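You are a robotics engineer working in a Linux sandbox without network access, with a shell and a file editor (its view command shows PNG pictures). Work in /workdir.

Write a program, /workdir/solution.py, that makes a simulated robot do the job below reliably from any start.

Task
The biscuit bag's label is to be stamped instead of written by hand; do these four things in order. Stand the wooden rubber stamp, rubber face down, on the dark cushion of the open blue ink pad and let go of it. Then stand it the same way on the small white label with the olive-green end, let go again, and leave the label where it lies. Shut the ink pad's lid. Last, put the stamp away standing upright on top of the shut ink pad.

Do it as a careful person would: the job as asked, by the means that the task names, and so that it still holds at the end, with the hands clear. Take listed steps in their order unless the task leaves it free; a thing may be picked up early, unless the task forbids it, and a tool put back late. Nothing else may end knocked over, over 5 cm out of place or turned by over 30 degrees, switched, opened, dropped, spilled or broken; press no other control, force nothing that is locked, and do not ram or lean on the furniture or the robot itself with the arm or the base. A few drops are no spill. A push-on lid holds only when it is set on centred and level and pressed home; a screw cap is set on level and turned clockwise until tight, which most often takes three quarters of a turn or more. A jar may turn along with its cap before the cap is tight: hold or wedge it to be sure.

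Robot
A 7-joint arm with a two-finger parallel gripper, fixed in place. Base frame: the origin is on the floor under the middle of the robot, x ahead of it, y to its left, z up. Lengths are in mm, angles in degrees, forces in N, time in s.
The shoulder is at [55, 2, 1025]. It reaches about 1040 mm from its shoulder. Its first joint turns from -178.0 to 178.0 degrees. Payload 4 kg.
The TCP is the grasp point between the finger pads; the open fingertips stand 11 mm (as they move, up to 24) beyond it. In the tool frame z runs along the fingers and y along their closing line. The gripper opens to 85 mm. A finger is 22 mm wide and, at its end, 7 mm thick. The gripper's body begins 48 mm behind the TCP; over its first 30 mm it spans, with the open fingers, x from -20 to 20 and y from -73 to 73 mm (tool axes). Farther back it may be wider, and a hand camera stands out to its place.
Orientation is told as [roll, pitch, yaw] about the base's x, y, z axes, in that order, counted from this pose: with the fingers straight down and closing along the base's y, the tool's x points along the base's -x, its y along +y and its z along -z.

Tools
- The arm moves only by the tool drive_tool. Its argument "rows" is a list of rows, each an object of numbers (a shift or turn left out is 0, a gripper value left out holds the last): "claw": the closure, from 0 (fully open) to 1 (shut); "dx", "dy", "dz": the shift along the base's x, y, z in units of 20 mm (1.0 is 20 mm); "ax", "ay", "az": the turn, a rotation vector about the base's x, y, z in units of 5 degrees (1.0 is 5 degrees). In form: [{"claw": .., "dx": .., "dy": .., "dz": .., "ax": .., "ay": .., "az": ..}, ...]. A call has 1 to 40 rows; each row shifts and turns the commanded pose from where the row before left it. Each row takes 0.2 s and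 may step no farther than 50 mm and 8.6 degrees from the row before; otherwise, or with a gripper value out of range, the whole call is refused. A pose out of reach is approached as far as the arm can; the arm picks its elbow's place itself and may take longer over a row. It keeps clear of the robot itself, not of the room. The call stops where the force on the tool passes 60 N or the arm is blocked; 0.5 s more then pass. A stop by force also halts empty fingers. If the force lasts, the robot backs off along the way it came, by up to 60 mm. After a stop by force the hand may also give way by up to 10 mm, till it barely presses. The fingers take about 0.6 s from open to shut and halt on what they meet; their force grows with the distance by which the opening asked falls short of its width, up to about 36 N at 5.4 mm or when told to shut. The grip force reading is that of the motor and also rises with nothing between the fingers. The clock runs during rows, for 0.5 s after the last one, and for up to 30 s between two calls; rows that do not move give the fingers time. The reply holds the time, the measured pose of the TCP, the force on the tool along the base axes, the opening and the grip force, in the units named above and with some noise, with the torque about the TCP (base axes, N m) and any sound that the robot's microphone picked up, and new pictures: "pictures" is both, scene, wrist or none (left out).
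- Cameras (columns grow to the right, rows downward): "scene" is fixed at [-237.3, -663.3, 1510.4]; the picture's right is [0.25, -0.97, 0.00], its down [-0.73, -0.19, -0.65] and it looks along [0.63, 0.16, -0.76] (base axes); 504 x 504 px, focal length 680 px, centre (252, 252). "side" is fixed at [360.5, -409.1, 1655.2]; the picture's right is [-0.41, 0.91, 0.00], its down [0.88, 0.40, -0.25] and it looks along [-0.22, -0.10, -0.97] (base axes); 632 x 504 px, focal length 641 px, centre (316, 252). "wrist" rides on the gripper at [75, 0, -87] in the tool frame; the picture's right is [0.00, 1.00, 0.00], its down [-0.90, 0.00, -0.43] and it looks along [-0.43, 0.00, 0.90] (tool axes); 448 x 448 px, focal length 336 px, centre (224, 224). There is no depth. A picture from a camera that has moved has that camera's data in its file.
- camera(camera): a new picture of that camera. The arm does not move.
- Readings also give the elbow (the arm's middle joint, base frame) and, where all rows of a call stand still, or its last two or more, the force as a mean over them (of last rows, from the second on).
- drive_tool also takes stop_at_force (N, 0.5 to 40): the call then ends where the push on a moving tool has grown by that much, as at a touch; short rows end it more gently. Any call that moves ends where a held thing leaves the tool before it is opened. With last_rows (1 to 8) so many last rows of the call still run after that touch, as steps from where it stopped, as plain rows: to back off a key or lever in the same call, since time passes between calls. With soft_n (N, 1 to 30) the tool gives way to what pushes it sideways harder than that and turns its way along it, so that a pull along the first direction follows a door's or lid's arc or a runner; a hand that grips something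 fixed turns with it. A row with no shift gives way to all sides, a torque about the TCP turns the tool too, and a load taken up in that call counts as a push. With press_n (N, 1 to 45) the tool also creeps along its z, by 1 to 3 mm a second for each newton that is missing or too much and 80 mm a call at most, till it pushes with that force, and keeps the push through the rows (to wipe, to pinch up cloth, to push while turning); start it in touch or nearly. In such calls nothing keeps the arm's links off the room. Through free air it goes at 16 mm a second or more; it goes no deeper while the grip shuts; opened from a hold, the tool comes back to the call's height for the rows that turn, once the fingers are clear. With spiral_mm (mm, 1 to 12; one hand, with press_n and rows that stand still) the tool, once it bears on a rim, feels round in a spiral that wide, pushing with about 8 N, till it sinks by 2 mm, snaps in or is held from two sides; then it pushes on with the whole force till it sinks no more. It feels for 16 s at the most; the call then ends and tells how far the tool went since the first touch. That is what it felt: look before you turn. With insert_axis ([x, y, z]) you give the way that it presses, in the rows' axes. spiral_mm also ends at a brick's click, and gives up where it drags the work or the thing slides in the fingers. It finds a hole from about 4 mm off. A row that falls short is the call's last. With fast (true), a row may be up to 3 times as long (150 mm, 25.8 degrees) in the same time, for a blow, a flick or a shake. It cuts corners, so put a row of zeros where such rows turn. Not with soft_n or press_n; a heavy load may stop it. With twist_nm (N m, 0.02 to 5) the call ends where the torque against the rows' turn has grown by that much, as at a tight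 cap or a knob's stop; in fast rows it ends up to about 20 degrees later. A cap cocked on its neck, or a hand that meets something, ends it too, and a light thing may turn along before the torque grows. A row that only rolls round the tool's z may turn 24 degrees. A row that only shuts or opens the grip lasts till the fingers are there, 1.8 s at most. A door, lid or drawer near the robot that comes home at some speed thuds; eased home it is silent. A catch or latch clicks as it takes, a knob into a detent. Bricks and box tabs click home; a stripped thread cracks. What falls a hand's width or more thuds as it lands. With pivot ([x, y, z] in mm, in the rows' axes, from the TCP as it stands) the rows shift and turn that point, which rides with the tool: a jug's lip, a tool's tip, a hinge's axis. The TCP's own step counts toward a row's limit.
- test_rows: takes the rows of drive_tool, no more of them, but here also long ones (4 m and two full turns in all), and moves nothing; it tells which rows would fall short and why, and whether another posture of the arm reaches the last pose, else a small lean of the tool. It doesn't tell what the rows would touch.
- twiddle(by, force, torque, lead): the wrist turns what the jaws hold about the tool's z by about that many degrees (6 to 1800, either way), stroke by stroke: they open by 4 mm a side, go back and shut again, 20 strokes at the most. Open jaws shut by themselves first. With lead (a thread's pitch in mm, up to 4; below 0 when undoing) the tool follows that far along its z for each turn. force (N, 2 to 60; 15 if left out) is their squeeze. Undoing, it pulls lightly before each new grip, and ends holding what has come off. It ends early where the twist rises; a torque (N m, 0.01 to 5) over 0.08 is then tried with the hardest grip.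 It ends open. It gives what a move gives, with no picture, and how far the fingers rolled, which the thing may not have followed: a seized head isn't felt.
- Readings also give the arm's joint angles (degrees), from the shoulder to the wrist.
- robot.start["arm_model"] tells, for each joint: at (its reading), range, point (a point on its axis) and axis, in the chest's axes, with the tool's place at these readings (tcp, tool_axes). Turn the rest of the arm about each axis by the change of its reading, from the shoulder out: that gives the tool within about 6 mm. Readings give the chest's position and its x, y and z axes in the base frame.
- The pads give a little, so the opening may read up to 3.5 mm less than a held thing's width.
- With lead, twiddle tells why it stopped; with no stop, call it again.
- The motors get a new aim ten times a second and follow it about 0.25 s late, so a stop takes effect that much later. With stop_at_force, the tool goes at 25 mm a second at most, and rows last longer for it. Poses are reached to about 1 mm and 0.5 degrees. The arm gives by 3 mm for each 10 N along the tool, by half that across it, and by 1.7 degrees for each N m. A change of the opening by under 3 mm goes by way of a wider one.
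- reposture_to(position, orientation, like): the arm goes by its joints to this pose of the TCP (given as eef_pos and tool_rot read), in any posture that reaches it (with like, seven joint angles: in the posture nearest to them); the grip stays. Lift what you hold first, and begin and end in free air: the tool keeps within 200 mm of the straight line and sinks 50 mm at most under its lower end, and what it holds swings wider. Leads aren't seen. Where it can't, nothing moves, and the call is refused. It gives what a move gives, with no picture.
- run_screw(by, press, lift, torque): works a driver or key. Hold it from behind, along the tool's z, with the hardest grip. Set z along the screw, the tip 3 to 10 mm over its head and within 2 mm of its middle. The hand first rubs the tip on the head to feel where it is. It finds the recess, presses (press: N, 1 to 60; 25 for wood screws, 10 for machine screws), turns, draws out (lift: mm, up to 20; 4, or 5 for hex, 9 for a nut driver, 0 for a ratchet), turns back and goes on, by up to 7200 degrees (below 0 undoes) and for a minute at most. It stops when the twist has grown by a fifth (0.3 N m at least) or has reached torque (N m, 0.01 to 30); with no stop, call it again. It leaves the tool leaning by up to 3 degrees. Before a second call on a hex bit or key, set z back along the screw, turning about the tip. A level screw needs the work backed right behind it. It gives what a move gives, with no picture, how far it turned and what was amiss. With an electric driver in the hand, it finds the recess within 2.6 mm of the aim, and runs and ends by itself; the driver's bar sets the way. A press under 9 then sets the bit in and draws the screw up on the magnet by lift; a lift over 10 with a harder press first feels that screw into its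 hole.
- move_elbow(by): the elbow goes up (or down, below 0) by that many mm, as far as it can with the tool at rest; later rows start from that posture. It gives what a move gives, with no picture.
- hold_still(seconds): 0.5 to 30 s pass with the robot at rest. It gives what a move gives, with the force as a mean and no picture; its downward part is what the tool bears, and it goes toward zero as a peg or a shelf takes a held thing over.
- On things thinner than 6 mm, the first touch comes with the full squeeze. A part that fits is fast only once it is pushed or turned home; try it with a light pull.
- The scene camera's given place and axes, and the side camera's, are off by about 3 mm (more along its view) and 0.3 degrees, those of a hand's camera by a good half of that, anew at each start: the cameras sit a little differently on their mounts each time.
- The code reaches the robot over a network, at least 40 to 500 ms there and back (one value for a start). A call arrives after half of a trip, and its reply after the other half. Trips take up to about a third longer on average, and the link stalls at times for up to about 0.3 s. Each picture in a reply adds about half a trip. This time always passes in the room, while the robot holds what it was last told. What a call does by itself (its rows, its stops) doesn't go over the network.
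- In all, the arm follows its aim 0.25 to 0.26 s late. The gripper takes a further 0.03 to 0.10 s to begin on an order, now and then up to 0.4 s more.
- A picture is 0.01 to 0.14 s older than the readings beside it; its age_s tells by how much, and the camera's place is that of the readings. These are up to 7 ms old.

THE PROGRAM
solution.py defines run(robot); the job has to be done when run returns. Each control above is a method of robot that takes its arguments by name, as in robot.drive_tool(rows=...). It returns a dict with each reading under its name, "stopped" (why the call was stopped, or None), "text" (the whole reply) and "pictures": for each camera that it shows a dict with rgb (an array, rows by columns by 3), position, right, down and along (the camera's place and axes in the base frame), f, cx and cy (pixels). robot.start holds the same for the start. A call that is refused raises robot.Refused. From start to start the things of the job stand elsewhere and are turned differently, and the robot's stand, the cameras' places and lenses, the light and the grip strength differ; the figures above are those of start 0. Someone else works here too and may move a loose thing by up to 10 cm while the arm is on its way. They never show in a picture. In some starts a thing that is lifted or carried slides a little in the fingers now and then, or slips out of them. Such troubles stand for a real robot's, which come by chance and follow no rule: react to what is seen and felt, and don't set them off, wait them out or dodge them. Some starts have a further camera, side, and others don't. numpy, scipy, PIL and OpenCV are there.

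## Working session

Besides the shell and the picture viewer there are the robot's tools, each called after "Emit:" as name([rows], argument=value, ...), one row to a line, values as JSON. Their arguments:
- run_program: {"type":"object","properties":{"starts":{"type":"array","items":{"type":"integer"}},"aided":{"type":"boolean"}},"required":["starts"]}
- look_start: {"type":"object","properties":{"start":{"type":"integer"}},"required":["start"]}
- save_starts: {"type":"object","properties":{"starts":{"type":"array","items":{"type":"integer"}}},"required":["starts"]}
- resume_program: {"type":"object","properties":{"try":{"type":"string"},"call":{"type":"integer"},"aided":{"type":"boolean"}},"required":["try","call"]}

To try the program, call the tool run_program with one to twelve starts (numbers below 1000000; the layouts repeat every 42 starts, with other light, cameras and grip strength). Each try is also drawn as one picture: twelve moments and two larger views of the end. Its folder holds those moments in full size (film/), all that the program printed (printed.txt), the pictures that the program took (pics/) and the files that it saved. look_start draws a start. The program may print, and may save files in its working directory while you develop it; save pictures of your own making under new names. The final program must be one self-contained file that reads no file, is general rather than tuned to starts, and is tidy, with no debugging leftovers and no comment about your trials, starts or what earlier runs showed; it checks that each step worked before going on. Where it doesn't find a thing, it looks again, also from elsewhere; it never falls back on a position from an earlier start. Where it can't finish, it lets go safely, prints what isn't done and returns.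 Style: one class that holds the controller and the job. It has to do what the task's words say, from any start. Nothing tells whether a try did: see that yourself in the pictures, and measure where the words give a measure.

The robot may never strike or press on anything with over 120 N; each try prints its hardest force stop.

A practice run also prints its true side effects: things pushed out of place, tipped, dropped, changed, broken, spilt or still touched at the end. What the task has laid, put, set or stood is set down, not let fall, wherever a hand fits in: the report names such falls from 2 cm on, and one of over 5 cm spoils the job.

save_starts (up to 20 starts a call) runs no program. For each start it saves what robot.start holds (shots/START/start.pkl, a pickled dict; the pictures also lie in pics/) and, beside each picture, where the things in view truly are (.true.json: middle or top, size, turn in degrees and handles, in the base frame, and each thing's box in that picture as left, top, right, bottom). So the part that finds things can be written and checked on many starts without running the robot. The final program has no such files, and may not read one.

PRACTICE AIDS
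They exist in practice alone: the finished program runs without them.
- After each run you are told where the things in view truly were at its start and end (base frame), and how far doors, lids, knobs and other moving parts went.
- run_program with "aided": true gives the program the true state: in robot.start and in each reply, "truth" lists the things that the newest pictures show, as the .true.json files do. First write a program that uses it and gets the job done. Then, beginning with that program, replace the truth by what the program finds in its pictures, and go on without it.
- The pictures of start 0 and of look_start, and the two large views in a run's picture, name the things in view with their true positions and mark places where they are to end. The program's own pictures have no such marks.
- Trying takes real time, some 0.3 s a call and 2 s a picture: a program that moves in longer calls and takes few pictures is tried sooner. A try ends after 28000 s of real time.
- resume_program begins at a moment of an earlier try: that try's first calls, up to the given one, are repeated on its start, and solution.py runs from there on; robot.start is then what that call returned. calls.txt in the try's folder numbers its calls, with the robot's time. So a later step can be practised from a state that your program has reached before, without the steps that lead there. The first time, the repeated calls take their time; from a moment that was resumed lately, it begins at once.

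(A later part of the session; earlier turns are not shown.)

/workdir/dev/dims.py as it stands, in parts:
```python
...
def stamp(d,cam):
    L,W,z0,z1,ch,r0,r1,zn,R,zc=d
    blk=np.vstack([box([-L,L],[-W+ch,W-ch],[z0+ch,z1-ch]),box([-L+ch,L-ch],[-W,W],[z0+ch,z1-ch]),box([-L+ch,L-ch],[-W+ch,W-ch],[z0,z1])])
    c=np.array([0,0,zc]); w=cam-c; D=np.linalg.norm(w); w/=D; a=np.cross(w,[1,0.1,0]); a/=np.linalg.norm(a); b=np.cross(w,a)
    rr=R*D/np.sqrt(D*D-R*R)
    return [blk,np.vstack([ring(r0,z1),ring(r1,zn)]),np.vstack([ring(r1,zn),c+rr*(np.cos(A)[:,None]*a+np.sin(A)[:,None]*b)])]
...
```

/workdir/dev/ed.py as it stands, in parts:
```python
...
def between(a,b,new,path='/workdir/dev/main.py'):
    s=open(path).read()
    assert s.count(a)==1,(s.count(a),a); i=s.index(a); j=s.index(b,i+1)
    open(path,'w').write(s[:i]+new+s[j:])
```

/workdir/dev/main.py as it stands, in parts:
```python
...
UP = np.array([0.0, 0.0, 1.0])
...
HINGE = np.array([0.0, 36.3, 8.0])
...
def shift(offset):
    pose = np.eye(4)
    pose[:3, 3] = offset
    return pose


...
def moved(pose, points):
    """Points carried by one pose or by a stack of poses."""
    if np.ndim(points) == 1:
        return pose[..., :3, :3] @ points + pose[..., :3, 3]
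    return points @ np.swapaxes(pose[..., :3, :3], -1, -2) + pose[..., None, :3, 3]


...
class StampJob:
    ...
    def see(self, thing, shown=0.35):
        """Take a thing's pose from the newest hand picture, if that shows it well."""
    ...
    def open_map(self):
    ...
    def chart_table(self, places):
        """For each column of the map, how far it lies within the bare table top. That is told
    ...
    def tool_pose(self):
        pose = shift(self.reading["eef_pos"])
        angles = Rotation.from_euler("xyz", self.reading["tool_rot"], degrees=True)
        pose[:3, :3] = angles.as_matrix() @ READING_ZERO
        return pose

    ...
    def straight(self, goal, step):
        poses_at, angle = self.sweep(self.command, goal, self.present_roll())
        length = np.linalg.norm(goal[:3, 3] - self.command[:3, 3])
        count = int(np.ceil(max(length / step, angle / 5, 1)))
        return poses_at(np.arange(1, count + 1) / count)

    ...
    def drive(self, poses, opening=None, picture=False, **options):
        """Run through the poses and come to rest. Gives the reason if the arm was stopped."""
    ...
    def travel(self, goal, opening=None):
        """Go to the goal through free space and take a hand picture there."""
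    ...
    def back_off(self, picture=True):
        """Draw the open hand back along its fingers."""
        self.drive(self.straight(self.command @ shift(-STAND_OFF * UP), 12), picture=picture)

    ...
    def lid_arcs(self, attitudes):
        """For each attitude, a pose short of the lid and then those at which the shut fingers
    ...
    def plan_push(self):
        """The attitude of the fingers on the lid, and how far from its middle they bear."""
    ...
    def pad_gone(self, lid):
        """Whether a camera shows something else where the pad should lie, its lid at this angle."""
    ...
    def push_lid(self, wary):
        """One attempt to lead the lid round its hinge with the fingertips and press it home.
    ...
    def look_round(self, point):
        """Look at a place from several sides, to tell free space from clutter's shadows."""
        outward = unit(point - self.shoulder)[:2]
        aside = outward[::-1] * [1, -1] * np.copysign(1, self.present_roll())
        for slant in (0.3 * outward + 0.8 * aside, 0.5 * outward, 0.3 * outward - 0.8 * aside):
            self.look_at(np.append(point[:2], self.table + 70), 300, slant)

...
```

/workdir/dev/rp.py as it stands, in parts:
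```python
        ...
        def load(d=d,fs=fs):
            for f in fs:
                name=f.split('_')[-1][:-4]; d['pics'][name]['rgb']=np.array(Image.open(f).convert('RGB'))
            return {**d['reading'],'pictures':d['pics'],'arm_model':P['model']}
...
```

```bash
cd /workdir; sed -n 930,1390p dev/main.py
```

```text
        carrying = self.held is not None
        body = self.hand_points(self.reading["width"])
        if carrying:
            body = np.vstack([body, moved(self.held, self.stamp_points(12))])
        else:
            self.raise_elbow()
            if abs(opening - self.reading["width"]) > 10:
                body = np.vstack([body, self.hand_points(opening)])
        for _ in range(2):
            poses = self.route(goal, body, carrying)
            if poses is None:
                return False
            self.drive(poses, opening, picture=True)
            if carrying and not self.holding():
                return False
            if self.arrived(goal):
                return True
        return False

    def raise_elbow(self):
        """Keep the arm's links high above the things on the table."""
        if self.reading["elbow"][2] < self.shoulder[2] + 150:
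            self.take_in(self.robot.move_elbow(by=200))

    def holding(self):
        if self.held is not None and abs(self.reading["width"] - GRIPPED) > 9:
            print("The stamp has left the fingers.")
            self.stamp, self.held = self.tool_pose() @ self.held, None
            self.stamp[2, 3] = self.table
        return self.held is not None

    def back_off(self, picture=True):
        """Draw the open hand back along its fingers."""
        self.drive(self.straight(self.command @ shift(-STAND_OFF * UP), 12), picture=picture)

    # ------------------------------------------------------- moving the stamp

    def seat(self, target):
        """The pose of the stamp standing squarely on the cushion, the label or the lid."""
        if target == "label":  # the stamp leans on its curled white end and must not lever it
            return self.label @ shift(2 * UP) @ turn(y=-4)
        top = CUSHION[2] if target == "cushion" else HINGE[2] + LID_THICKNESS
        return self.pad @ shift(top * UP)

    @staticmethod
    def skew_cost(target, skew):
        """A cost for the stamp standing turned from square."""
        skew = np.abs(wrap(skew, 180))
        return np.minimum(skew / 7, 4 + skew / 20) if target == "label" else (skew / 32) ** 2

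    def stands_on(self, target):
        offset = moved(np.linalg.inv(self.seat(target)), self.stamp[:3, 3])
        allowed = (7, 7, 8) if target == "label" else (17, 13, 8)
        return self.stamp[2, 2] > 0.985 and (np.abs(offset) < allowed).all()

    @staticmethod
    def grasp_poses(attitudes, knob, depth):
        """Tool poses with the middle of the knob this far beyond the grasp point."""
        poses = np.array(attitudes)
        poses[..., :3, 3] = knob - depth * poses[..., :3, 2]
        return poses

    def grasp_cost(self, poses):
        """How hard it is to come and go at these poses with the fingers open."""
        body = self.hand_points(OPENING)
        lean = np.linalg.norm(poses[..., :2, 2], axis=-1)
        bumped = sum((np.abs(poses - bump) < (0.3, 0.3, 0.3, 25)).all((-1, -2)) for bump in self.bumps)
        return (np.maximum(self.strain(poses), self.strain(shift(2 * HOVER * UP) @ poses))
                + self.crowding(poses, body, 30, ("stamp", "table"))
                + self.crowding(poses @ shift(-STAND_OFF * UP), body, 30, ("stamp",)) / 2
                + np.where(moved(poses, body)[..., 2].min(-1) < self.table + 2, np.inf, 0)
                + lean ** 2 + 6 * poses[..., 2, 1] ** 2 + 30 * poses[..., 2, 1] ** 4
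                + 15 * bumped)

    def plan_transfer(self, target):
        """The grasp on the standing stamp and its skew on the target. On the cushion the skew
        is chosen so that the next move, to the label, is an easy one too."""
        def survey(seat):
            poses = self.grasp_poses(self.attitudes, moved(seat, KNOB), DEPTHS)
            return SimpleNamespace(poses=poses, cost=self.grasp_cost(poses),
                                   roll=self.roll_of(poses), yaw=bearing(seat[:3, 0]))

        def links(source, sink, change):
            """The cost of each grasp when the stamp is turned by so much on its way."""
            later = (np.arange(len(HEADINGS)) + round(change / HEADING_STEP)) % len(HEADINGS)
            return source.cost + sink.cost[later] + ((sink.roll[later] - source.roll) / 130) ** 2

        source, sink = survey(self.stamp), survey(self.seat(target))
        source.cost += self.effort(source.poses)
        onward = np.zeros(len(HEADINGS))
        if target == "cushion":
            label = survey(self.label)
            onward = [min(self.skew_cost("label", last)
                          + links(sink, label, label.yaw + last - sink.yaw - skew).min()
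                          for last in HEADINGS) for skew in HEADINGS]
        cost = np.array([links(source, sink, sink.yaw + skew - source.yaw)
                         + self.skew_cost(target, skew) + min(later, 30)
                         for skew, later in zip(HEADINGS, onward)])
        if not np.isfinite(cost.min()):
            return None
        skew, heading, lean = np.unravel_index(cost.argmin(), cost.shape)
        return SimpleNamespace(attitude=source.poses[heading, lean], depth=DEPTHS[lean],
                               skew=HEADINGS[skew])

    def plan_raising(self):
        """A slanting grasp on the fallen stamp, after which the hand can hold it upright."""
        axis = bearing(self.stamp[:3, 2])
        attitudes = [turn(z=axis + heading + aside) @ turn(y=-pitch) @ DOWNWARD
                     for heading in (0, 180) for aside in (-20, -10, 0, 10, 20)
                     for pitch in range(-60, 61, 10)]
        seat = self.free_spot()
        seats = np.array([seat @ turn(z=yaw) for yaw in range(0, 360, 30)])
        plans = []
        for depth in (8, 13):
            poses = self.grasp_poses(attitudes, moved(self.stamp, KNOB), depth)
            square = 20 * (poses[:, :3, 1] @ self.stamp[:3, 2]) ** 2 + depth / 10
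            for pose, cost in zip(poses, self.grasp_cost(poses) + square):
                if np.isfinite(cost):
                    cost += self.grasp_cost(seats @ np.linalg.inv(self.stamp) @ pose).min()
                    plans.append((cost, SimpleNamespace(attitude=pose, depth=depth, skew=0)))
        cost, plan = min(plans, key=score_of, default=(np.inf, None))
        return plan if np.isfinite(cost) else None

    def free_spot(self):
        """A pose on the bare table near the stamp, away from its edge and from all things."""
        here = (self.stamp if self.held is None else self.command)[:3, 3]
        spots = np.array([shift((here[0] + x, here[1] + y, self.table))
                          for x, y in grid(*[range(-160, 161, 20)] * 2)])
        places = spots[:, :3, 3]
        cost = (self.crowding(spots, np.vstack([ring(45, 12), ring(70, 90)]), 40, ("stamp", "table"))
                + np.linalg.norm((places - here)[:, :2], axis=1) / 100 + self.edge_cost(places)
                + 50 * (np.linalg.norm(places - self.label[:3, 3], axis=1) < 75)
                + np.maximum(np.linalg.norm((places - self.shoulder)[:, :2], axis=1) - 680, 0) / 50)
        return spots[cost.argmin()]

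    def pick(self, plan):
        """Take the stamp by its knob and lift it. Gives up if the stamp is not where it was."""
        def grasp():
            return self.grasp_poses(plan.attitude, moved(self.stamp, KNOB), plan.depth)

        def still_there():
            before = self.stamp
            return (self.see("stamp") and np.linalg.norm(moved(self.stamp - before, KNOB)) < 15
                    and self.stamp[:3, 2] @ before[:3, 2] > 0.9)

        if not (self.travel(grasp() @ shift(-STAND_OFF * UP), OPENING) and still_there()):
            return False
        stopped = self.drive(self.straight(grasp(), 6), picture=True, stop_at_force=6)
        if stopped:
            self.bumps.append(grasp())
        if stopped or not still_there():
            self.back_off()
            return False
        error = (grasp() - self.tool_pose())[:3, 3]
        self.drive(self.straight(shift(error) @ self.command, 4), stop_at_force=6)
        self.grip(GRIPPED + 7)
        self.grip(0)
        if abs(self.reading["width"] - GRIPPED) > 4:
            self.grip(OPENING)
            self.back_off()
            return False
        self.held = self.gripped = np.linalg.inv(self.tool_pose()) @ self.stamp
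        self.stamp = None
        self.drive(self.straight(shift(HOVER * UP) @ self.command, 5), picture=True)
        if not self.holding():
            return False
        self.see_held()
        aside = np.clip(moved(self.held, KNOB)[1], -4, 4)  # in truth the fingers centre the knob
        self.squint += aside
        self.held = self.gripped = shift((0, -aside, 0)) @ self.held
        return True

    def setting_pose(self, seat, target, skew):
        """The tool pose that stands the held stamp on the seat, as near the skew as is easy.
        In a tight place it may come down on an edge, from which it settles by itself."""
        options = grid(skew + HEADINGS, (0, -5, 5), (0, -4))
        skews, tilts = options[:, 0], np.abs(options[:, 1:]).sum(1)
        poses = np.array([seat @ turn(x, y) @ turn(z=angle) for angle, x, y in options])
        poses = poses @ np.linalg.inv(self.held)
        cost = self.grasp_cost(poses) + self.effort(poses) + tilts / 1.5
        if target:
            cost += self.skew_cost(target, skews) + np.abs(wrap(skews - skew)) / 8
        return poses[cost.argmin()] if np.isfinite(cost.min()) else None

    def peeking_pose(self, goal, seat, failed):
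        """A pose near the goal from which the hand camera sees the seat past the held stamp."""
        offsets = grid(range(-75, 76, 15), range(-75, 76, 15), (35, 50))
        poses = np.array([shift(offset) @ goal for offset in offsets])
        eye = SimpleNamespace(**vars(self.views["wrist"]))
        eye.origin, eye.axes = self.eye[:3, 3], self.eye[:3, :3].T
        hidden = grown(self.silhouette(eye, self.stamp_parts(self.held, eye)), 12) | eye.robot
        spots = moved(seat, grid(np.linspace(-28, 28, 8), (-13, 0, 13), [0]))
        pixels = self.project(eye, moved(np.linalg.inv(poses), spots))
        blind = ndimage.map_coordinates(hidden.astype(np.uint8), pixels.T[::-1], order=0, cval=1)
        body = np.vstack([self.hand_points(GRIPPED), moved(self.held, self.stamp_points(12))])
        cost = (12 * blind.mean(0) + self.strain(poses) + self.crowding(poses, body, 25)
                + np.linalg.norm(offsets, axis=1) / 50 + self.edge_cost(poses[:, :3, 3])
                + np.linalg.norm((poses - self.command)[:, :3, 3], axis=1) / 100)
        for pose in failed:
            cost += 20 * (np.linalg.norm((poses - pose)[:, :3, 3], axis=1) < 40)
        return poses[cost.argmin()]

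    def place(self, target, skew):
        """Carry the stamp over, looking at it and at the target on the way, and set it down."""
        thing = "label" if target == "label" else "pad"
        sighted, failed = False, []
        for _ in range(ATTEMPTS):
            seat = self.seat(target)
            goal = self.setting_pose(seat, target, skew)
            if goal is None or len(failed) > 2:
                return False
            x, y, z = (np.linalg.inv(seat) @ self.tool_pose() @ self.held)[:3, 3]
            turned = np.linalg.norm(turn_between(self.command, goal))
            stop = shift(HOVER * UP) @ goal if sighted else self.peeking_pose(goal, seat, failed)
            if sighted and np.hypot(x, y) < 6 and z < HOVER + 8 and turned < 12:
                if self.set_down(goal):
                    return True
            elif not self.travel(stop):
                return False
            if not self.holding():
                return False
            self.see_held()
            if self.see(thing):
                sighted = np.linalg.norm((self.seat(target) - seat)[:3, 3]) < 15
            elif self.has_moved(thing):
                sighted = False
            elif not sighted:
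                failed.append(stop)
        return False

    def set_down(self, goal):
        """Lower the stamp until it bears, let go and draw back."""
        stopped = self.drive(self.straight(shift(-18 * UP) @ goal, 2.5), stop_at_force=4)
        if not self.holding():
            return False
        tool = self.tool_pose()
        hemmed_in = self.clearance(moved(tool, self.hand_points(GRIPPED)), ("table",)).min() < 40
        if not stopped or (hemmed_in and tool[2, 3] > goal[2, 3] + 9):  # the hand may have touched
            self.bumps.append(goal)
            self.drive(self.straight(shift(HOVER * UP) @ goal, 5), picture=True)
            return False
        self.stamp, self.held = self.tool_pose() @ self.held, None
        self.grip(OPENING)
        self.back_off()
        return True

    def put_down(self, seats):
        """Stand the held stamp on the first of these seats that works."""
        for seat in seats:
            goal = self.setting_pose(seat, None, 0) if self.holding() else None
            for _ in range(2):
                if goal is not None and self.travel(shift(HOVER * UP) @ goal):
                    self.see_held()
                    goal = self.setting_pose(seat, None, 0)
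                    if goal is not None and self.arrived(shift(HOVER * UP) @ goal):
                        break
                else:
                    goal = None
            if goal is not None and self.set_down(goal):
                return

    def transfer(self, target):
        """One attempt to stand the stamp on the target. Tells whether it is seen standing there."""
        standing = self.stamp[2, 2] > 0.9
        plan = self.plan_transfer(target) if standing else self.plan_raising()
        if plan is None:
            for place in (self.stamp, self.seat(target)):
                self.look_round(place[:3, 3])
            plan = self.plan_transfer(target) if standing else self.plan_raising()
        if plan is None:
            raise RuntimeError(f"there is no clear way to bring the stamp to the {target}")
        origin = self.stamp
        placed = self.pick(plan) and standing and self.place(target, plan.skew)
        if self.holding():
            self.put_down(([origin] if standing else []) + [self.free_spot()])
        if self.holding():
            raise RuntimeError("there is no place to set the stamp down")
        if self.reading["width"] < OPENING - 10:
            self.back_off()
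        if not (placed and self.see("stamp")):
            self.find("stamp", fresh=True)
        if placed and self.stands_on(target):
            if target == "label":  # the stamp covers it, so a label in sight has been missed
                return not (self.see("label") or self.has_moved("label")) or self.stands_on(target)
            self.see("pad")
            return self.stands_on(target)
        thing = "label" if target == "label" else "pad"
        if thing == "pad" or np.linalg.norm((self.stamp - self.label)[:2, 3]) > 60:
            self.find(thing, fresh=True)
        return False

    # ------------------------------------------------------------------ the lid

    def lid_arcs(self, attitudes):
        """For each attitude, a pose short of the lid and then those at which the shut fingers
        bear on its outside, all the way round; and how far the tip then stands off the lid."""
        tip, reach = np.array([0.0, 0.0, 24.0]), 54.0
        fingers = np.vstack([filled(box, 4) for box in self.hand_boxes(0)[:8]]) - tip
        angles = np.linspace(self.lid + 12, 0, int(self.lid / 5) + 4)
        poses = np.repeat(attitudes[:, None], len(angles), 1)
        along, hooks = attitudes[:, :3, 2], np.zeros(poses.shape[:2])
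        for i, angle in enumerate(angles):
            lid = self.pad_boxes(self.pad, angle)[2][0]
            local = fingers @ np.swapaxes(lid[:3, :3].T @ attitudes[:, :3, :3], 1, 2)
            hooks[:, i] = -np.where(local[..., 1] > reach - LID_LENGTH - 1, local[..., 2], 0).min(1)
            places = moved(lid, np.outer(LID_THICKNESS + hooks[:, i], UP) - (0, reach, 0))
            sunk = np.maximum(self.table + 14 - places[:, 2:], 0)
            poses[:, i, :3, 3] = places + along * (sunk / along[:, 2:] - tip[2])
        return np.concatenate([poses[:, :1] @ shift(-45 * UP), poses], 1), hooks.max(1)

    def plan_push(self):
        """The attitude of the fingers on the lid, and how far from its middle they bear."""
        attitudes = self.mild_attitudes
        poses, hooks = self.lid_arcs(attitudes)
        ease = (self.strain(poses).max(1) + self.effort(poses[:, 0]) + (hooks / 14) ** 2
                + 2 * (attitudes[:, :2, 2] ** 2).sum(1) + 12 * attitudes[:, 2, 1] ** 2)
        easiest, body = ease.argsort()[:300], self.hand_points(0)
        samples = poses[easiest][:, np.r_[0, 1:poses.shape[1]:4]]
        least, plan = np.inf, None
        for aside in (0, -20, 20, -38, 38):
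            cost = ease[easiest] + (aside / 22) ** 2
            if cost.min() < least:
                cost += self.crowding(shift(aside * self.pad[:3, 0]) @ samples, body, 30,
                                      ("pad", "table")).max(1)
            if cost.min() < least:
                least, plan = cost.min(), (attitudes[easiest[cost.argmin()]], aside)
        return plan

    def pad_gone(self, lid):
        """Whether a camera shows something else where the pad should lie, its lid at this angle."""
        lengthwise = range(-50, 51, 10)
        points = np.vstack([
            moved(self.pad, grid(lengthwise, range(-30, 31, 10), [PAD[2]])),
            moved(self.pad_boxes(self.pad, lid)[2][0],
                  grid(lengthwise, range(-50, 0, 10), [LID_THICKNESS / 2]))])
        for name in ["wrist", *self.fixed_pictures()]:
            view = self.views[name]
            slack = min(6 * self.scale(view, self.pad[:3, 3]), 20)
            other = ~grown(view.blue > 0, slack) & ~self.pad_cover(view)
            pixels = self.project(view, points).T[::-1]
            if ndimage.map_coordinates(other.astype(np.uint8), pixels, order=0).sum() > 12:
                return True
        return False

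    def push_lid(self, wary):
        """One attempt to lead the lid round its hinge with the fingertips and press it home.
        If wary, it is broken off where the pad seems to have gone. Tells how it ended."""
        def arc():
            return shift(aside * self.pad[:3, 0]) @ self.lid_arcs(attitude[None])[0][0]

        plan, before = self.plan_push(), self.pad
        if plan is None:
            self.look_round(moved(self.pad, 1.5 * HINGE))
            return "not begun"
        attitude, aside = plan
        if not self.travel(arc()[0], 0):
            return "not begun"
        if self.see("pad", shown=0.25) and np.abs(self.pad - before)[:3].max() > 10:
            return "not begun"
        poses = arc()
        press = [shift(-depth * UP) @ poses[-1] for depth in np.arange(1.5, 12, 1.5)]
        stages = [(self.straight(poses[1], 6), self.lid), (poses[2:7], self.lid - 12)]
        stages = stages if self.lid > 40 else stages[:1]
        outcome = None
        for path, lid in stages:
            if self.drive(path, picture=True, stop_at_force=8):
                outcome = "stopped short"
            elif wary and self.pad_gone(lid):
                outcome = "broken off"
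            if outcome:
                break
        else:
            stopped = self.drive([*poses[7 if len(stages) > 1 else 2:], *press], stop_at_force=8)
            home = np.linalg.norm((self.tool_pose() - poses[-1])[:3, 3]) < 9
            outcome = "pressed home" if stopped and home else "stopped short"
            self.drive(self.straight(shift(15 * UP) @ self.command, 8))
        self.back_off(picture=False)
        return outcome

    # ------------------------------------------------------------------ the job

    def look_round(self, point):
        """Look at a place from several sides, to tell free space from clutter's shadows."""
        outward = unit(point - self.shoulder)[:2]
        aside = outward[::-1] * [1, -1] * np.copysign(1, self.present_roll())
        for slant in (0.3 * outward + 0.8 * aside, 0.5 * outward, 0.3 * outward - 0.8 * aside):
            self.look_at(np.append(point[:2], self.table + 70), 300, slant)

    def take_stock(self):
        for thing in ("pad", "label", "stamp"):
            self.find(thing)
        self.open_map()
        for place in (self.label[:3, 3], moved(self.pad, 1.5 * HINGE), self.stamp[:3, 3]):
            if self.clearance(place[None] + 60 * UP, ("table", "pad", "stamp"))[0] < 90:
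                self.look_round(place)

    def ink_stamp(self):
        if not any(self.transfer("cushion") for _ in range(ATTEMPTS)):
            raise RuntimeError("the stamp would not stand on the cushion")

    def stamp_label(self):
        for _ in range(ATTEMPTS):
            if self.transfer("label"):
                return
            if not self.stands_on("cushion"):  # it has stood elsewhere and lost ink
                self.ink_stamp()
        raise RuntimeError("the stamp would not stand on the label")

    def shut_lid(self):
        self.find("pad", fresh=True)
        wary = True
        for _ in range(ATTEMPTS):
            before, outcome = self.pad, self.push_lid(wary)
            if outcome == "pressed home":
                self.lid = 0.0
            self.find("pad", fresh=True)
            if self.lid < (15 if outcome == "pressed home" else 4):
                self.lid = 0.0
                return
            if outcome == "broken off":  # a false alarm is not heeded twice
                wary = np.abs(self.pad - before)[:3].max() > 12
        raise RuntimeError("the lid would not shut")

    def put_away(self):
        if not any(self.transfer("lid") for _ in range(ATTEMPTS)):
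            raise RuntimeError("the stamp would not stand on the lid")

    def withdraw(self):
        """Set down what is still held, and take the hand well clear."""
        if self.holding():
            self.put_down([self.free_spot()])
        if self.holding():
            self.drive(self.straight(shift(-(MAP_HEIGHT + 50) * UP) @ self.command, 4),
                       stop_at_force=4)
            self.held = None
            self.grip(OPENING)
            self.back_off(picture=False)
        self.drive(self.straight(self.command @ shift(-STAND_OFF * UP), 15))

    def run(self):
        steps = [(self.take_stock, "find the ink pad, the label and the stamp"),
                 (self.ink_stamp, "stand the stamp on the cushion"),
                 (self.stamp_label, "stand the stamp on the label"),
                 (self.shut_lid, "shut the lid"),
                 (self.put_away, "stand the stamp on the shut ink pad")]
        try:
            while steps:
                steps[0][0]()
                print(f"Done: {steps.pop(0)[1]}.")
        except Exception as trouble:  # whatever it is, the hand has to let go safely
            print(f"Stopped: {trouble}. Not done: {'; '.join(name for _, name in steps)}.")
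        self.withdraw()


def run(robot):
    StampJob(robot).run()
```

```bash
cd /workdir; cat dev/harness.py; cat dev/inject.py; cat dev/build.sh; cat dev/ed.py
```

```text
# ---------------- dev harness
import time as _time, pickle as _pickle, traceback as _tb, functools as _ft
class Logged(StampJob):
    def __init__(self, robot):
        self.logf = open("log.txt", "w"); self.truth = {}; self.depth = 0; self.npic = 0; self.dump = []; self.was_free = False; self.t0 = _time.process_time()
        super().__init__(robot)
    def log(self, *a):
        print(f"{self.reading.get('clock',0):6.1f} p{self.npic:<3d}" + " " * self.depth, *a, file=self.logf, flush=True)
    def take_in(self, reply):
        for t in reply.get("truth") or []:
            o = self.truth.get(t["name"])
            if o and "centre" in t and "biscuit" not in t["name"] and "tart" not in t["name"] and (t["name"] != "rubber stamp" or (self.held is None and self.stamp is not None and self.was_free)):
                if np.linalg.norm(np.subtract(o["centre"], t["centre"])) > 4 and t["name"] != "ink pad lid" or abs(o.get("now", 0) - t.get("now", 0)) > 2: self.log("!!! MOVED", t["name"], o["centre"], "->", t["centre"], t.get("now", ""))
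            if t["name"] == "rubber stamp": self.was_free = self.held is None
            self.truth[t["name"]] = t
        super().take_in(reply)
        if reply.get("pictures"):
            self.npic += 1
            pics = {n: {**p, "rgb": None} for n, p in reply["pictures"].items()}
            self.dump.append(dict(reading={k: v for k, v in self.reading.items() if k not in ("pictures", "truth", "text")}, pics=pics, truth=dict(self.truth), fresh=[t["name"] for t in reply.get("truth") or []],
                 state={k: getattr(self, k) for k in "pad lid label stamp held gripped squint table table_measured".split()}))
    def err(self, thing, pose):
        name = {"pad": "ink pad", "stamp": "rubber stamp", "label": "sticky label"}[thing]
        s = f"{np.round(pose[:3,3],1)} yaw {bearing(pose[:3,0]):.1f} tilt {np.degrees(np.arccos(min(pose[2,2],1))):.1f}"
        t = self.truth.get(name)
        if t and "centre" in t:
            c = moved(pose, np.array([0, 0, {"pad": 7, "stamp": 39, "label": 2}[thing]], float))
            s += f" ERR {np.round(c - t['centre'],1)} {wrap(bearing(pose[:3,0]) - t['yaw'], 180):.1f} truetilt {t.get('tilt')}"
        return s
    def see(self, thing, shown=0.35):
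        ok = super().see(thing, shown)
        self.log("see", thing, ok, self.err(thing, getattr(self, thing)) if ok else "", f"lid {self.lid:.0f}" if ok and thing == "pad" else "")
        return ok
    def spot(self, thing, cameras):
        r = super().spot(thing, cameras)
        self.log("  spot", thing, cameras, [(round(float(f.score), 2), round(float(f.shown), 2), np.round(f.pose[:3, 3]).astype(int).tolist()) for f in r[:4]])
        return r
    def see_held(self):
        before = self.held; super().see_held(); ok = self.held is not before
        k = moved(self.held, KNOB)
        self.log("held", ok, self.err("stamp", self.tool_pose() @ self.held), "knob", np.round(k, 1))
        return ok
    def fit_loose(self, *a):
        r = super().fit_loose(*a); self.log(f"  loose {r[0]:.2f}"); return r
    def drive(self, poses, opening=None, picture=False, **options):
        r = super().drive(poses, opening, picture, **options)
        g = poses[-1]; t = self.tool_pose()
        self.log(f"drive n={len(poses)} op={opening} {options or ''} -> {np.round(t[:3,3],1)} z{np.round(t[:3,2],2)} roll {self.roll_of(t):.0f} off {np.linalg.norm((t-g)[:3,3]):.1f}/{np.linalg.norm(turn_between(t,g)):.1f} w={self.reading['width']} g={self.reading['grasp_force']} F={self.reading['wrist_force']} j={np.round(self.reading['joint angles']).astype(int).tolist()}", "STOP " + str(r)[8:60] if r else "")
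        return r
    def pad_gone(self, lid):
        r = super().pad_gone(lid); out = []
        lengthwise = range(-50, 51, 10)
        points = np.vstack([moved(self.pad, grid(lengthwise, range(-30, 31, 10), [PAD[2]])), moved(self.pad_boxes(self.pad, lid)[2][0], grid(lengthwise, range(-50, 0, 10), [LID_THICKNESS / 2]))])
        for name, view in self.views.items():
            slack = min(6 * self.scale(view, self.pad[:3, 3]), 20); clear = ~self.pad_cover(view)
            pixels = self.project(view, points).T[::-1]
            out.append((name, *(int(ndimage.map_coordinates(m.astype(np.uint8), pixels, order=0).sum()) for m in (clear & ~grown(view.blue > 0, slack), clear))))
        self.log("pad_gone", r, out); return r
    def route(self, *a):
        r = super().route(*a)
        if r is None: self.log("NO ROUTE to", np.round(a[0][:3, 3]))
        return r
    def run(self):
        try:
            super().run()
        except Exception:
            _tb.print_exc(file=self.logf); print(_tb.format_exc()[-900:])
        self.log("cpu", round(_time.process_time() - self.t0))
        _pickle.dump(dict(dump=self.dump, model=self.robot.start["arm_model"]), open("dump.pkl", "wb"))
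        if self.map is not None:
            np.savez_compressed("map.npz", solid=self.map.distance < 3, low=self.map.low, pad=self.pad, label=self.label)
def _wrapm(name):
    def m(self, *a, **k):
        if name == "raise_elbow" and self.reading["elbow"][2] > self.shoulder[2] + 150: return
        self.log(">" + name, *[x for x in a if isinstance(x, (str, int, float, np.integer))]); self.depth += 1
        t = _time.process_time()
        try:
            r = getattr(super(Logged, self), name)(*a, **k)
        finally:
            self.depth -= 1
        d = {k: (v if np.ndim(v) < 2 else np.round(v[:3, 1:3].T, 2).tolist()) for k, v in vars(r).items()} if isinstance(r, SimpleNamespace) else r if not isinstance(r, np.ndarray) else ""
        if isinstance(r, tuple): d = (np.round(r[0][:3, 2], 2), r[1])
        if r is not None or name.startswith("plan"): self.log("<" + name, d, f"{_time.process_time() - t:.1f}s")
        return r
    setattr(Logged, name, m)
for _n in "find look_round plan_transfer plan_raising plan_push pick place set_down put_down raise_elbow has_moved transfer push_lid withdraw".split():
    if hasattr(StampJob, _n): _wrapm(_n)
def run(robot):
    Logged(robot).run()

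class Injected(Logged):
    done = set()
    def once(self, key):
        if key in MODE and key not in self.done:
            self.done.add(key); self.log("### inject", key); return True
    def take_in(self, reply):
        if "noside" in MODE and reply.get("pictures"):
            reply = {**reply, "pictures": {k: v for k, v in reply["pictures"].items() if k != "side"}}
        super().take_in(reply)
    def topple(self):
        k = moved(self.stamp, KNOB); best = None
        for s in (1, -1):
            d = s * self.stamp[:3, 1]; d[2] = 0
            for h in range(0, 360, 30):
                p = turn(z=h) @ DOWNWARD; p[:3, 3] = k - 45 * d + 16 * UP
                q = shift(62 * d) @ p
                c = self.strain(np.array([p, q, shift(60 * UP) @ p])).max() + self.crowding(np.array([p, q]), self.hand_points(0), 30, ("stamp",)).max() + self.effort(p) + self.edge_cost((k + 70 * d)[None])[0] + 9 * (np.linalg.norm((k + 60 * d - self.label[:3, 3])[:2]) < 70)
                if best is None or c < best[0]: best = (c, p, q)
        _, p, q = best
        self.travel(shift(60 * UP) @ p, 0); self.drive(self.straight(p, 10)); self.drive(self.straight(q, 8)); self.drive(self.straight(shift(70 * UP) @ q, 12))
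        self.find("stamp", fresh=True)
    def ink_stamp(self):
        if self.once("topple1"): self.topple()
        super().ink_stamp()
    def stamp_label(self):
        if self.once("topple2"): self.topple()
        super().stamp_label()
    def put_away(self):
        if self.once("topple3"): self.topple()
        super().put_away()
    def fake(self, thing):
        rng = np.random.default_rng(int(self.reading["clock"] * 10)); a = rng.uniform(0, 360); d = rng.uniform(35, 100)
        p = getattr(self, thing); c = p[:3, 3]
        setattr(self, thing, shift(c + moved(turn(z=a), np.array([d, 0, 0.]))) @ turn(z=rng.uniform(-20, 20)) @ shift(-c) @ p); self.log("fake", thing, round(a), round(d))
    def transfer(self, target):
        if target == "cushion" and self.once("stamp"): self.fake("stamp")
        return super().transfer(target)
    def place(self, target, skew):
        if target == "cushion" and self.once("pad1"): self.fake("pad")
        if target == "label" and self.once("label"): self.fake("label")
        if target == "lid" and self.once("pad3"): self.fake("pad")
        return super().place(target, skew)
    def push_lid(self):
        if self.once("pad2"): self.fake("pad")
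        return super().push_lid()
def run(robot):
    Injected(robot).run()
#!/bin/bash
cd /workdir
if [ "$1" = final ]; then cp dev/main.py solution.py
elif [ -n "$1" ]; then (cat dev/main.py dev/harness.py; echo "MODE = '$*'.split()"; cat dev/inject.py) > solution.py
else cat dev/main.py dev/harness.py > solution.py; fi
python -m py_compile solution.py && echo built
def edit(pairs, path='/workdir/dev/main.py'):
    s=open(path).read()
    for a,b in pairs:
        assert s.count(a)==1,(s.count(a),a[:80])
        s=s.replace(a,b)
    open(path,'w').write(s)
def between(a,b,new,path='/workdir/dev/main.py'):
    s=open(path).read()
    assert s.count(a)==1,(s.count(a),a); i=s.index(a); j=s.index(b,i+1)
    open(path,'w').write(s[:i]+new+s[j:])
```

```bash
cd /workdir; cat dev/xp.py; echo -----; cat dev/x1.py; echo ----; sed -n 30,50p runs/018_start279/calls.txt | cut -c1-200; grep -n "push_lid" -A14 runs/018_start279/log.txt | cut -c1-260 | head -50; ls runs/018_start279 runs/019_start279
```

```text
# ---------------- lid experiment
class Xp(StampJob):
    def __init__(self, robot):
        self.robot = robot; self.reading = robot.start; self.command = self.tool_pose()
        self.shoulder = np.array([55., -2, 1024.7]); self.upper_arm, self.forearm, self.hand_length = 420.77, 314.42, 309.5
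        self.table = 750.; self.truth = {}
    def take_in(self, reply):
        if "eef_pos" in reply: self.reading = reply
        for t in reply.get("truth") or []: self.truth[t["name"]] = t
    def state(self, tag, cam="scene"):
        self.take_in(self.robot.camera(camera=cam))
        p, l = self.truth["ink pad"], self.truth["ink pad lid"]
        inv = np.linalg.inv(self.pad)
        print(tag, "tip", np.round(moved(inv @ self.tool_pose(), 24 * UP), 1), "pad", np.round(moved(inv, np.array(p["centre"], float)), 1), round(wrap(p["yaw"] - bearing(self.pad[:3, 0]), 180)), "tilt", p.get("tilt"), "lid", l["now"], "F", self.reading["wrist_force"])
def run(robot):
    j = Xp(robot)
    j.pad = shift(PADAT[:3]) @ turn(z=PADAT[3]); j.lid = PADAT[4]
    experiment(j)
-----
PADAT = (286.6, -581.4, 749.7, 171.2, 116)
def experiment(j):
    att = j.command.copy(); att[:3, 3] = 0
    poses = shift(-38 * j.pad[:3, 0]) @ j.lid_arcs(att[None])[0][0]
    path = j.straight(poses[1], 4)
    j.state("start")
    for i, p in enumerate(path):
        j.drive([p], stop_at_force=8, picture=True); j.state(i); print("   ", j.reading["joint angles"], j.reading.get("sound"))
        if abs(j.truth["ink pad"]["centre"][0] - 289) > 20: break
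----
30 125.3 s camera
31 130.0 s drive_tool
32 131.5 s drive_tool
33 133.6 s drive_tool
34 134.2 s camera
35 134.5 s camera
36 135.1 s camera
37 135.4 s camera
38 141.7 s drive_tool
39 153.0 s drive_tool
40 164.9 s drive_tool
41 166.2 s drive_tool
42 168.1 s drive_tool
43 168.2 s camera
44 168.4 s camera
45 174.8 s drive_tool
46 187.9 s drive_tool
47 197.7 s drive_tool
48 199.5 s drive_tool
49 200.8 s drive_tool
50 202.7 s drive_tool
121: 141.7 p29  >push_lid
122- 141.7 p29   >plan_push
123- 141.7 p29   <plan_push (array([-0.24, -0.17, -0.96]), -38) 7.4s
124- 153.0 p30   drive n=11 op=0  -> [ 322.2 -690.7  828.7] z[-0.24 -0.17 -0.96] roll -38 off 1.4/0.4 w=0.2 g=22.1 F=[-0.9, 0.8, -1.3] j=[-62, 76, 2, 14, 15, 88, -38] 
125- 153.0 p30     spot pad ['wrist'] []
126- 153.0 p30   see pad False  
127- 153.0 p30   !!! MOVED ink pad [289.0, -581.0, 757.0] -> [400.0, -470.0, 757.0] 
128- 153.0 p30   !!! MOVED ink pad lid [280.0, -638.0, 788.0] -> [363.0, -529.0, 773.0] 147.2
129- 164.9 p30   drive n=39 op=None {'stop_at_force': 8} -> [ 333.2 -565.   784.1] z[-0.24 -0.17 -0.96] roll -44 off 1.0/0.3 w=0.2 g=22.5 F=[-0.3, -0.4, 0.5] j=[-55, 58, 2, 65, 18, 58, -53] 
130- 166.2 p30   drive n=2 op=None  -> [ 332.9 -564.7  799.4] z[-0.24 -0.17 -0.96] roll -44 off 1.1/0.2 w=0.2 g=22.3 F=[0.5, -0.2, 0.8] j=[-55, 56, 2, 65, 18, 60, -53] 
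131- 168.1 p30   drive n=5 op=None  -> [ 347.  -555.   856.5] z[-0.24 -0.17 -0.96] roll -46 off 0.8/0.2 w=0.2 g=22.1 F=[-1.1, 0.9, -0.2] j=[-54, 52, 2, 62, 17, 67, -52] 
132- 168.1 p30  >find pad
133- 168.1 p32     spot pad ['scene', 'wrist', 'side'] [(0.95, 0.92, [404, -468, 750]), (0.8, 0.51, [394, -499, 750])]
134- 174.8 p33   drive n=9 op=85.0  -> [ 405.2 -412.4  916.7] z[-0.   -0.41 -0.91] roll -51 off 1.4/0.2 w=85.1 g=0.1 F=[0.8, 0.8, 0.4] j=[-37, 29, 4, 100, 27, 39, -69] 
135- 174.8 p33     spot pad ['wrist'] [(0.97, 1.0, [398, -470, 750])]
--
137: 174.8 p33  >push_lid
138- 174.8 p33   >plan_push
139- 174.8 p33   <plan_push (array([ 0.69,  0.31, -0.65]), 20) 6.1s
140- 187.9 p34   drive n=23 op=0  -> [ 264.8 -570.7  808.4] z[ 0.69  0.31 -0.65] roll 100 off 0.4/0.3 w=0.0 g=23.2 F=[0.7, -0.4, 1.0] j=[-110, 85, -71, 49, 23, 80, 82] 
141- 187.9 p34     spot pad ['wrist'] [(0.98, 1.0, [400, -469, 750])]
142- 187.9 p34   see pad True [ 400.5 -469.5  749.7] yaw 147.4 tilt 0.0 ERR [ 0.5  0.5 -0.3] -0.6 truetilt 0 lid 147
143- 187.9 p34   !!! MOVED ink pad lid [363.0, -529.0, 773.0] -> [402.0, -467.0, 768.0] 4.4
144- 197.7 p34   !!! MOVED ink pad lid [402.0, -467.0, 768.0] -> [403.0, -466.0, 765.0] -0.0
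145- 199.5 p34   drive n=46 op=None {'stop_at_force': 8} -> [ 376.7 -450.1  790.4] z[ 0.69  0.31 -0.65] roll 89 off 7.6/0.2 w=0.0 g=23.9 F=[0.2, -0.3, 1.2] j=[-110, 82, -70, 81, 26, 53, 69] STOP in row 6: the force on the tool changed by as much a
146- 200.8 p34   drive n=2 op=None  -> [ 376.2 -450.   805.2] z[ 0.69  0.31 -0.65] roll 89 off 0.5/0.1 w=0.0 g=23.6 F=[0.2, -1.1, -0.8] j=[-110, 81, -70, 81, 25, 53, 68] 
147- 202.7 p34   drive n=5 op=None  -> [ 334.4 -468.7  843.7] z[ 0.69  0.31 -0.65] roll 94 off 1.1/0.1 w=0.0 g=23.9 F=[0.6, -0.3, 0.0] j=[-114, 78, -72, 78, 23, 61, 70] 
148- 202.7 p34  >find pad
149- 202.7 p36     spot pad ['scene', 'wrist', 'side'] [(0.98, 0.85, [406, -465, 750]), (0.91, 1.0, [403, -460, 750]), (0.86, 1.0, [380, -502, 750]), (0.86, 1.0, [380, -502, 750])]
150- 202.7 p36   >raise_elbow
151- 210.9 p37   drive n=9 op=85.0  -> [ 354.1 -483.3  917.1] z[ 0.39  0.14 -0.91] roll 91 off 0.6/0.4 w=84.8 g=0.1 F=[-0.9, -0.3, -0.5] j=[-73, 41, -2, 77, -25, 65, 102] 
runs/018_start279:
calls.txt
dump.pkl
film.png
log.txt
map.npz
printed.txt
solution.py

runs/019_start279:
calls.txt
film.png
printed.txt
solution.py
```

```bash
cd /workdir/dev; cp main.py main_v22.py; python - <<'EOF'
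from ed import *
between('    def push_lid(self, wary):','    # ------------------------------------------------------------------ the job','''    def push_lid(self, wary):
        """One attempt to shut the lid with the fingertips. Tells how it ended."""
        def arc():
            return shift(aside * self.pad[:3, 0]) @ self.lid_arcs(attitude[None])[0][0]

        plan, before = self.plan_push(), self.pad
        if plan is None:
            self.look_round(moved(self.pad, 1.5 * HINGE))
            return "not begun"
        attitude, aside = plan
        if not self.travel(arc()[0], 0):
            return "not begun"
        if self.see("pad", shown=0.25) and np.abs(self.pad - before)[:3].max() > 10:
            return "not begun"
        outcome = self.lead_lid(arc(), wary)
        self.back_off(picture=False)
        return outcome

    def lead_lid(self, arc, wary):
        """Go behind the lid, lead it round its hinge and press it home. If wary, make sure
        before and after the first touch that the pad is still there."""
        stages, rest = [(self.straight(arc[1], 6), self.lid)], arc[2:]
        if self.lid > 40:
            stages, rest = stages + [(arc[2:7], self.lid - 12)], arc[7:]
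        for path, lid in stages:
            if self.drive(path, picture=True, stop_at_force=8):
                return "stopped short"
            if wary and self.pad_gone(lid):
                return "broken off"
        press = [shift(-depth * UP) @ arc[-1] for depth in np.arange(1.5, 12, 1.5)]
        stopped = self.drive([*rest, *press], stop_at_force=8)
        home = np.linalg.norm((self.tool_pose() - arc[-1])[:3, 3]) < 9
        self.drive(self.straight(shift(15 * UP) @ self.command, 8))
        return "pressed home" if stopped and home else "stopped short"

''')
EOF
sed -i 's/    def push_lid(self):/    def push_lid(self, wary):/; s/return super().push_lid()/return super().push_lid(wary)/' inject.py
cd /workdir; python - <<'EOF'
import pickle, numpy as np
d=pickle.load(open('runs/018_start279/dump.pkl','rb'))
print(len(d['dump']))
for i in (28,29):
    e=d['dump'][i]; print(e['reading']['clock'], list(e['pics']), {k:(np.round(v,1).tolist() if v is not None else None) for k,v in e['state'].items()})
m=np.load('runs/018_start279/map.npz'); print(m['solid'].shape, m['low'])
EOF
sed -n 1,40p dev/rp.py
```

```text
45
import sys,json,pickle,types,glob,os
import numpy as np
from PIL import Image
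exec(open('/workdir/dev/main.py').read())
def replay(r):
    """yield (job, entry) with views and state as they were when each picture came in"""
    P=pickle.load(open(r+'/dump.pkl','rb')); D=P['dump']
    files=sorted(glob.glob(r+'/pics/*.png')); k=0; j=None
    for n,d in enumerate(D):
        fs=files[k:k+len(d['pics'])]; k+=len(fs)
        def load(d=d,fs=fs):
            for f in fs:
                name=f.split('_')[-1][:-4]; d['pics'][name]['rgb']=np.array(Image.open(f).convert('RGB'))
            return {**d['reading'],'pictures':d['pics'],'arm_model':P['model']}
        if j is None: j=StampJob(types.SimpleNamespace(start=load()))
        def take(d=d,load=load):
            for a,v in d['state'].items(): setattr(j,a,v)
            j.take_in(load()); j.uncarved=[]
        d['n']=n+1; d['files']=fs
        yield j,d,take
def overlay(j,d,partsets,cam='wrist',pix=None):
    im=(255*(d['pics'][cam]['rgb']/255)**0.65).astype(np.uint8); im=cv2.resize(im,None,fx=2,fy=2,interpolation=cv2.INTER_CUBIC)
    for parts,col in partsets:
        for p in parts: cv2.polylines(im,[cv2.convexHull(np.round((j.project(j.views[cam],p)+.5)*2-.5).astype(np.int32))],True,col,1)
    if pix is not None:
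        for p in pix: cv2.circle(im,tuple(np.round((p+.5)*2-.5).astype(int).tolist()),1,(255,0,0),-1)
    return imTraceback (most recent call last):
  File "<stdin>", line 5, in <module>
    return _wrapfunc(a, 'round', decimals=decimals, out=out)
    return _wrapit(obj, method, *args, **kwds)
    result = getattr(arr, method)(*args, **kwds)
numpy._core._exceptions._UFuncOutputCastingError: Cannot cast ufunc 'multiply' output from dtype('float64') to dtype('bool') with casting rule 'same_kind'
```

```bash
cd /workdir; cat > dev/mkres.py <<'EOF'
"""build a solution.py that resumes the job in the lid step of an earlier try"""
import pickle, numpy as np, sys, base64, zlib
run, n = sys.argv[1], int(sys.argv[2])
d=pickle.load(open(run+'/dump.pkl','rb')); e=d['dump'][n]
print(e['reading']['clock'], list(e['pics']))
m=np.load(run+'/map.npz')
blob=base64.b64encode(zlib.compress(pickle.dumps(dict(state=e['state'],model=d['model'],solid=np.packbits(m['solid']),shape=m['solid'].shape,low=m['low'])))).decode()
s=open('dev/main.py').read()+open('dev/harness.py').read()+f'''
import base64, zlib
SAVED=_pickle.loads(zlib.decompress(base64.b64decode("{blob}")))
class Proxy:
    def __init__(self, robot):
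        self.r = robot; pics = {{}}; truth = []
        for cam in ("scene", "wrist", "side"):
            try:
                rep = robot.camera(camera=cam); pics.update(rep["pictures"]); truth += rep.get("truth") or []
            except Exception as e: print(e)
        self.start = {{**robot.start, "pictures": pics, "arm_model": SAVED["model"], "truth": truth}}
    def __getattr__(self, k): return getattr(self.r, k)
class Resumed(Logged):
    first = True
    def take_stock(self):
        for k, v in SAVED["state"].items(): setattr(self, k, v)
        self.open_map()
        solid = np.unpackbits(SAVED["solid"])[:np.prod(SAVED["shape"])].reshape(SAVED["shape"]) > 0
        self.map.low, self.map.shape = SAVED["low"], np.array(SAVED["shape"])
        self.map.free, self.map.suspect, self.map.viewed = ~solid, solid.copy(), np.ones_like(solid)
        self.map.inland = self.chart_table(np.array([moved(self.pad, HINGE / 2), self.stamp[:3, 3], self.label[:3, 3]]))
    def ink_stamp(self): pass
    def stamp_label(self): pass
    def find(self, *a, **k):
        if not self.first: return super().find(*a, **k)
    def plan_push(self):
        if self.first:
            self.first = False; att = self.command.copy(); att[:3, 3] = 0
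            return att, -38
        return super().plan_push()
def run(robot):
    Resumed(Proxy(robot)).run()
'''
open('solution.py','w').write(s)
EOF
python dev/mkres.py runs/018_start279 29; python -m py_compile solution.py
```

```text
153.0 ['wrist']
```

Emit:
resume_program(try="runs/018_start279", call=39, aided=true)

```text
start 279: the program ran to its end; ended at 245 s after 38 calls; force stops 0; side effects: ink pad was pushed out of place; picture: runs/023_start279/film.png
truly, at the start (base frame, mm): rubber stamp middle [146.0, -538.0, 789.0], turned 123.0 degrees; ink pad middle [289.0, -581.0, 757.0], turned 171.0 degrees; sticky label middle [161.0, -793.0, 752.0], turned 172.0 degrees; ink pad lid middle [280.0, -638.0, 788.0], turned to 115.1 degrees (shut 0.0, open 180.0)
truly, at the end (base frame, mm): rubber stamp middle [363.0, -535.0, 805.0], turned 150.0 degrees; ink pad middle [365.0, -536.0, 757.0], turned 151.0 degrees; sticky label middle [163.0, -795.0, 752.0], turned 172.0 degrees; ink pad lid middle [365.0, -536.0, 765.0], turned to -0.0 degrees (shut 0.0, open 180.0); blue marker pen middle [258.0, -727.0, 822.0], turned -102.0 degrees; mesh pen holder middle [219.0, -728.0, 796.0], turned -131.0 degrees; blue marker cap middle [247.0, -738.0, 768.0], turned -102.0 degrees; kitchen scale tare button middle [659.0, -533.0, 769.0], slid to -0.0 (shut 0.0, open 2.0); backing paper middle [163.0, -795.0, 750.0], turned 172.0 degrees; tongs middle [690.0, -300.0, 765.0], turned -129.0 degrees; kitchen scale middle [760.0, -548.0, 759.0], turned -131.0 degrees
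truly, parts that move: ink pad lid turns from 0 (shut) to 180 (open) degrees: 115.1 at the start, -0 to 115.3 on the way, -0 at the end; kitchen scale tare button slides from 0 (shut) to 2 (open) mm: -0 at the start, -0 to -0 on the way, -0 at the end
Done: find the ink pad, the label and the stamp.
Done: stand the stamp on the cushion.
Done: stand the stamp on the label.
Done: shut the lid.
Done: stand the stamp on the shut ink pad.
```

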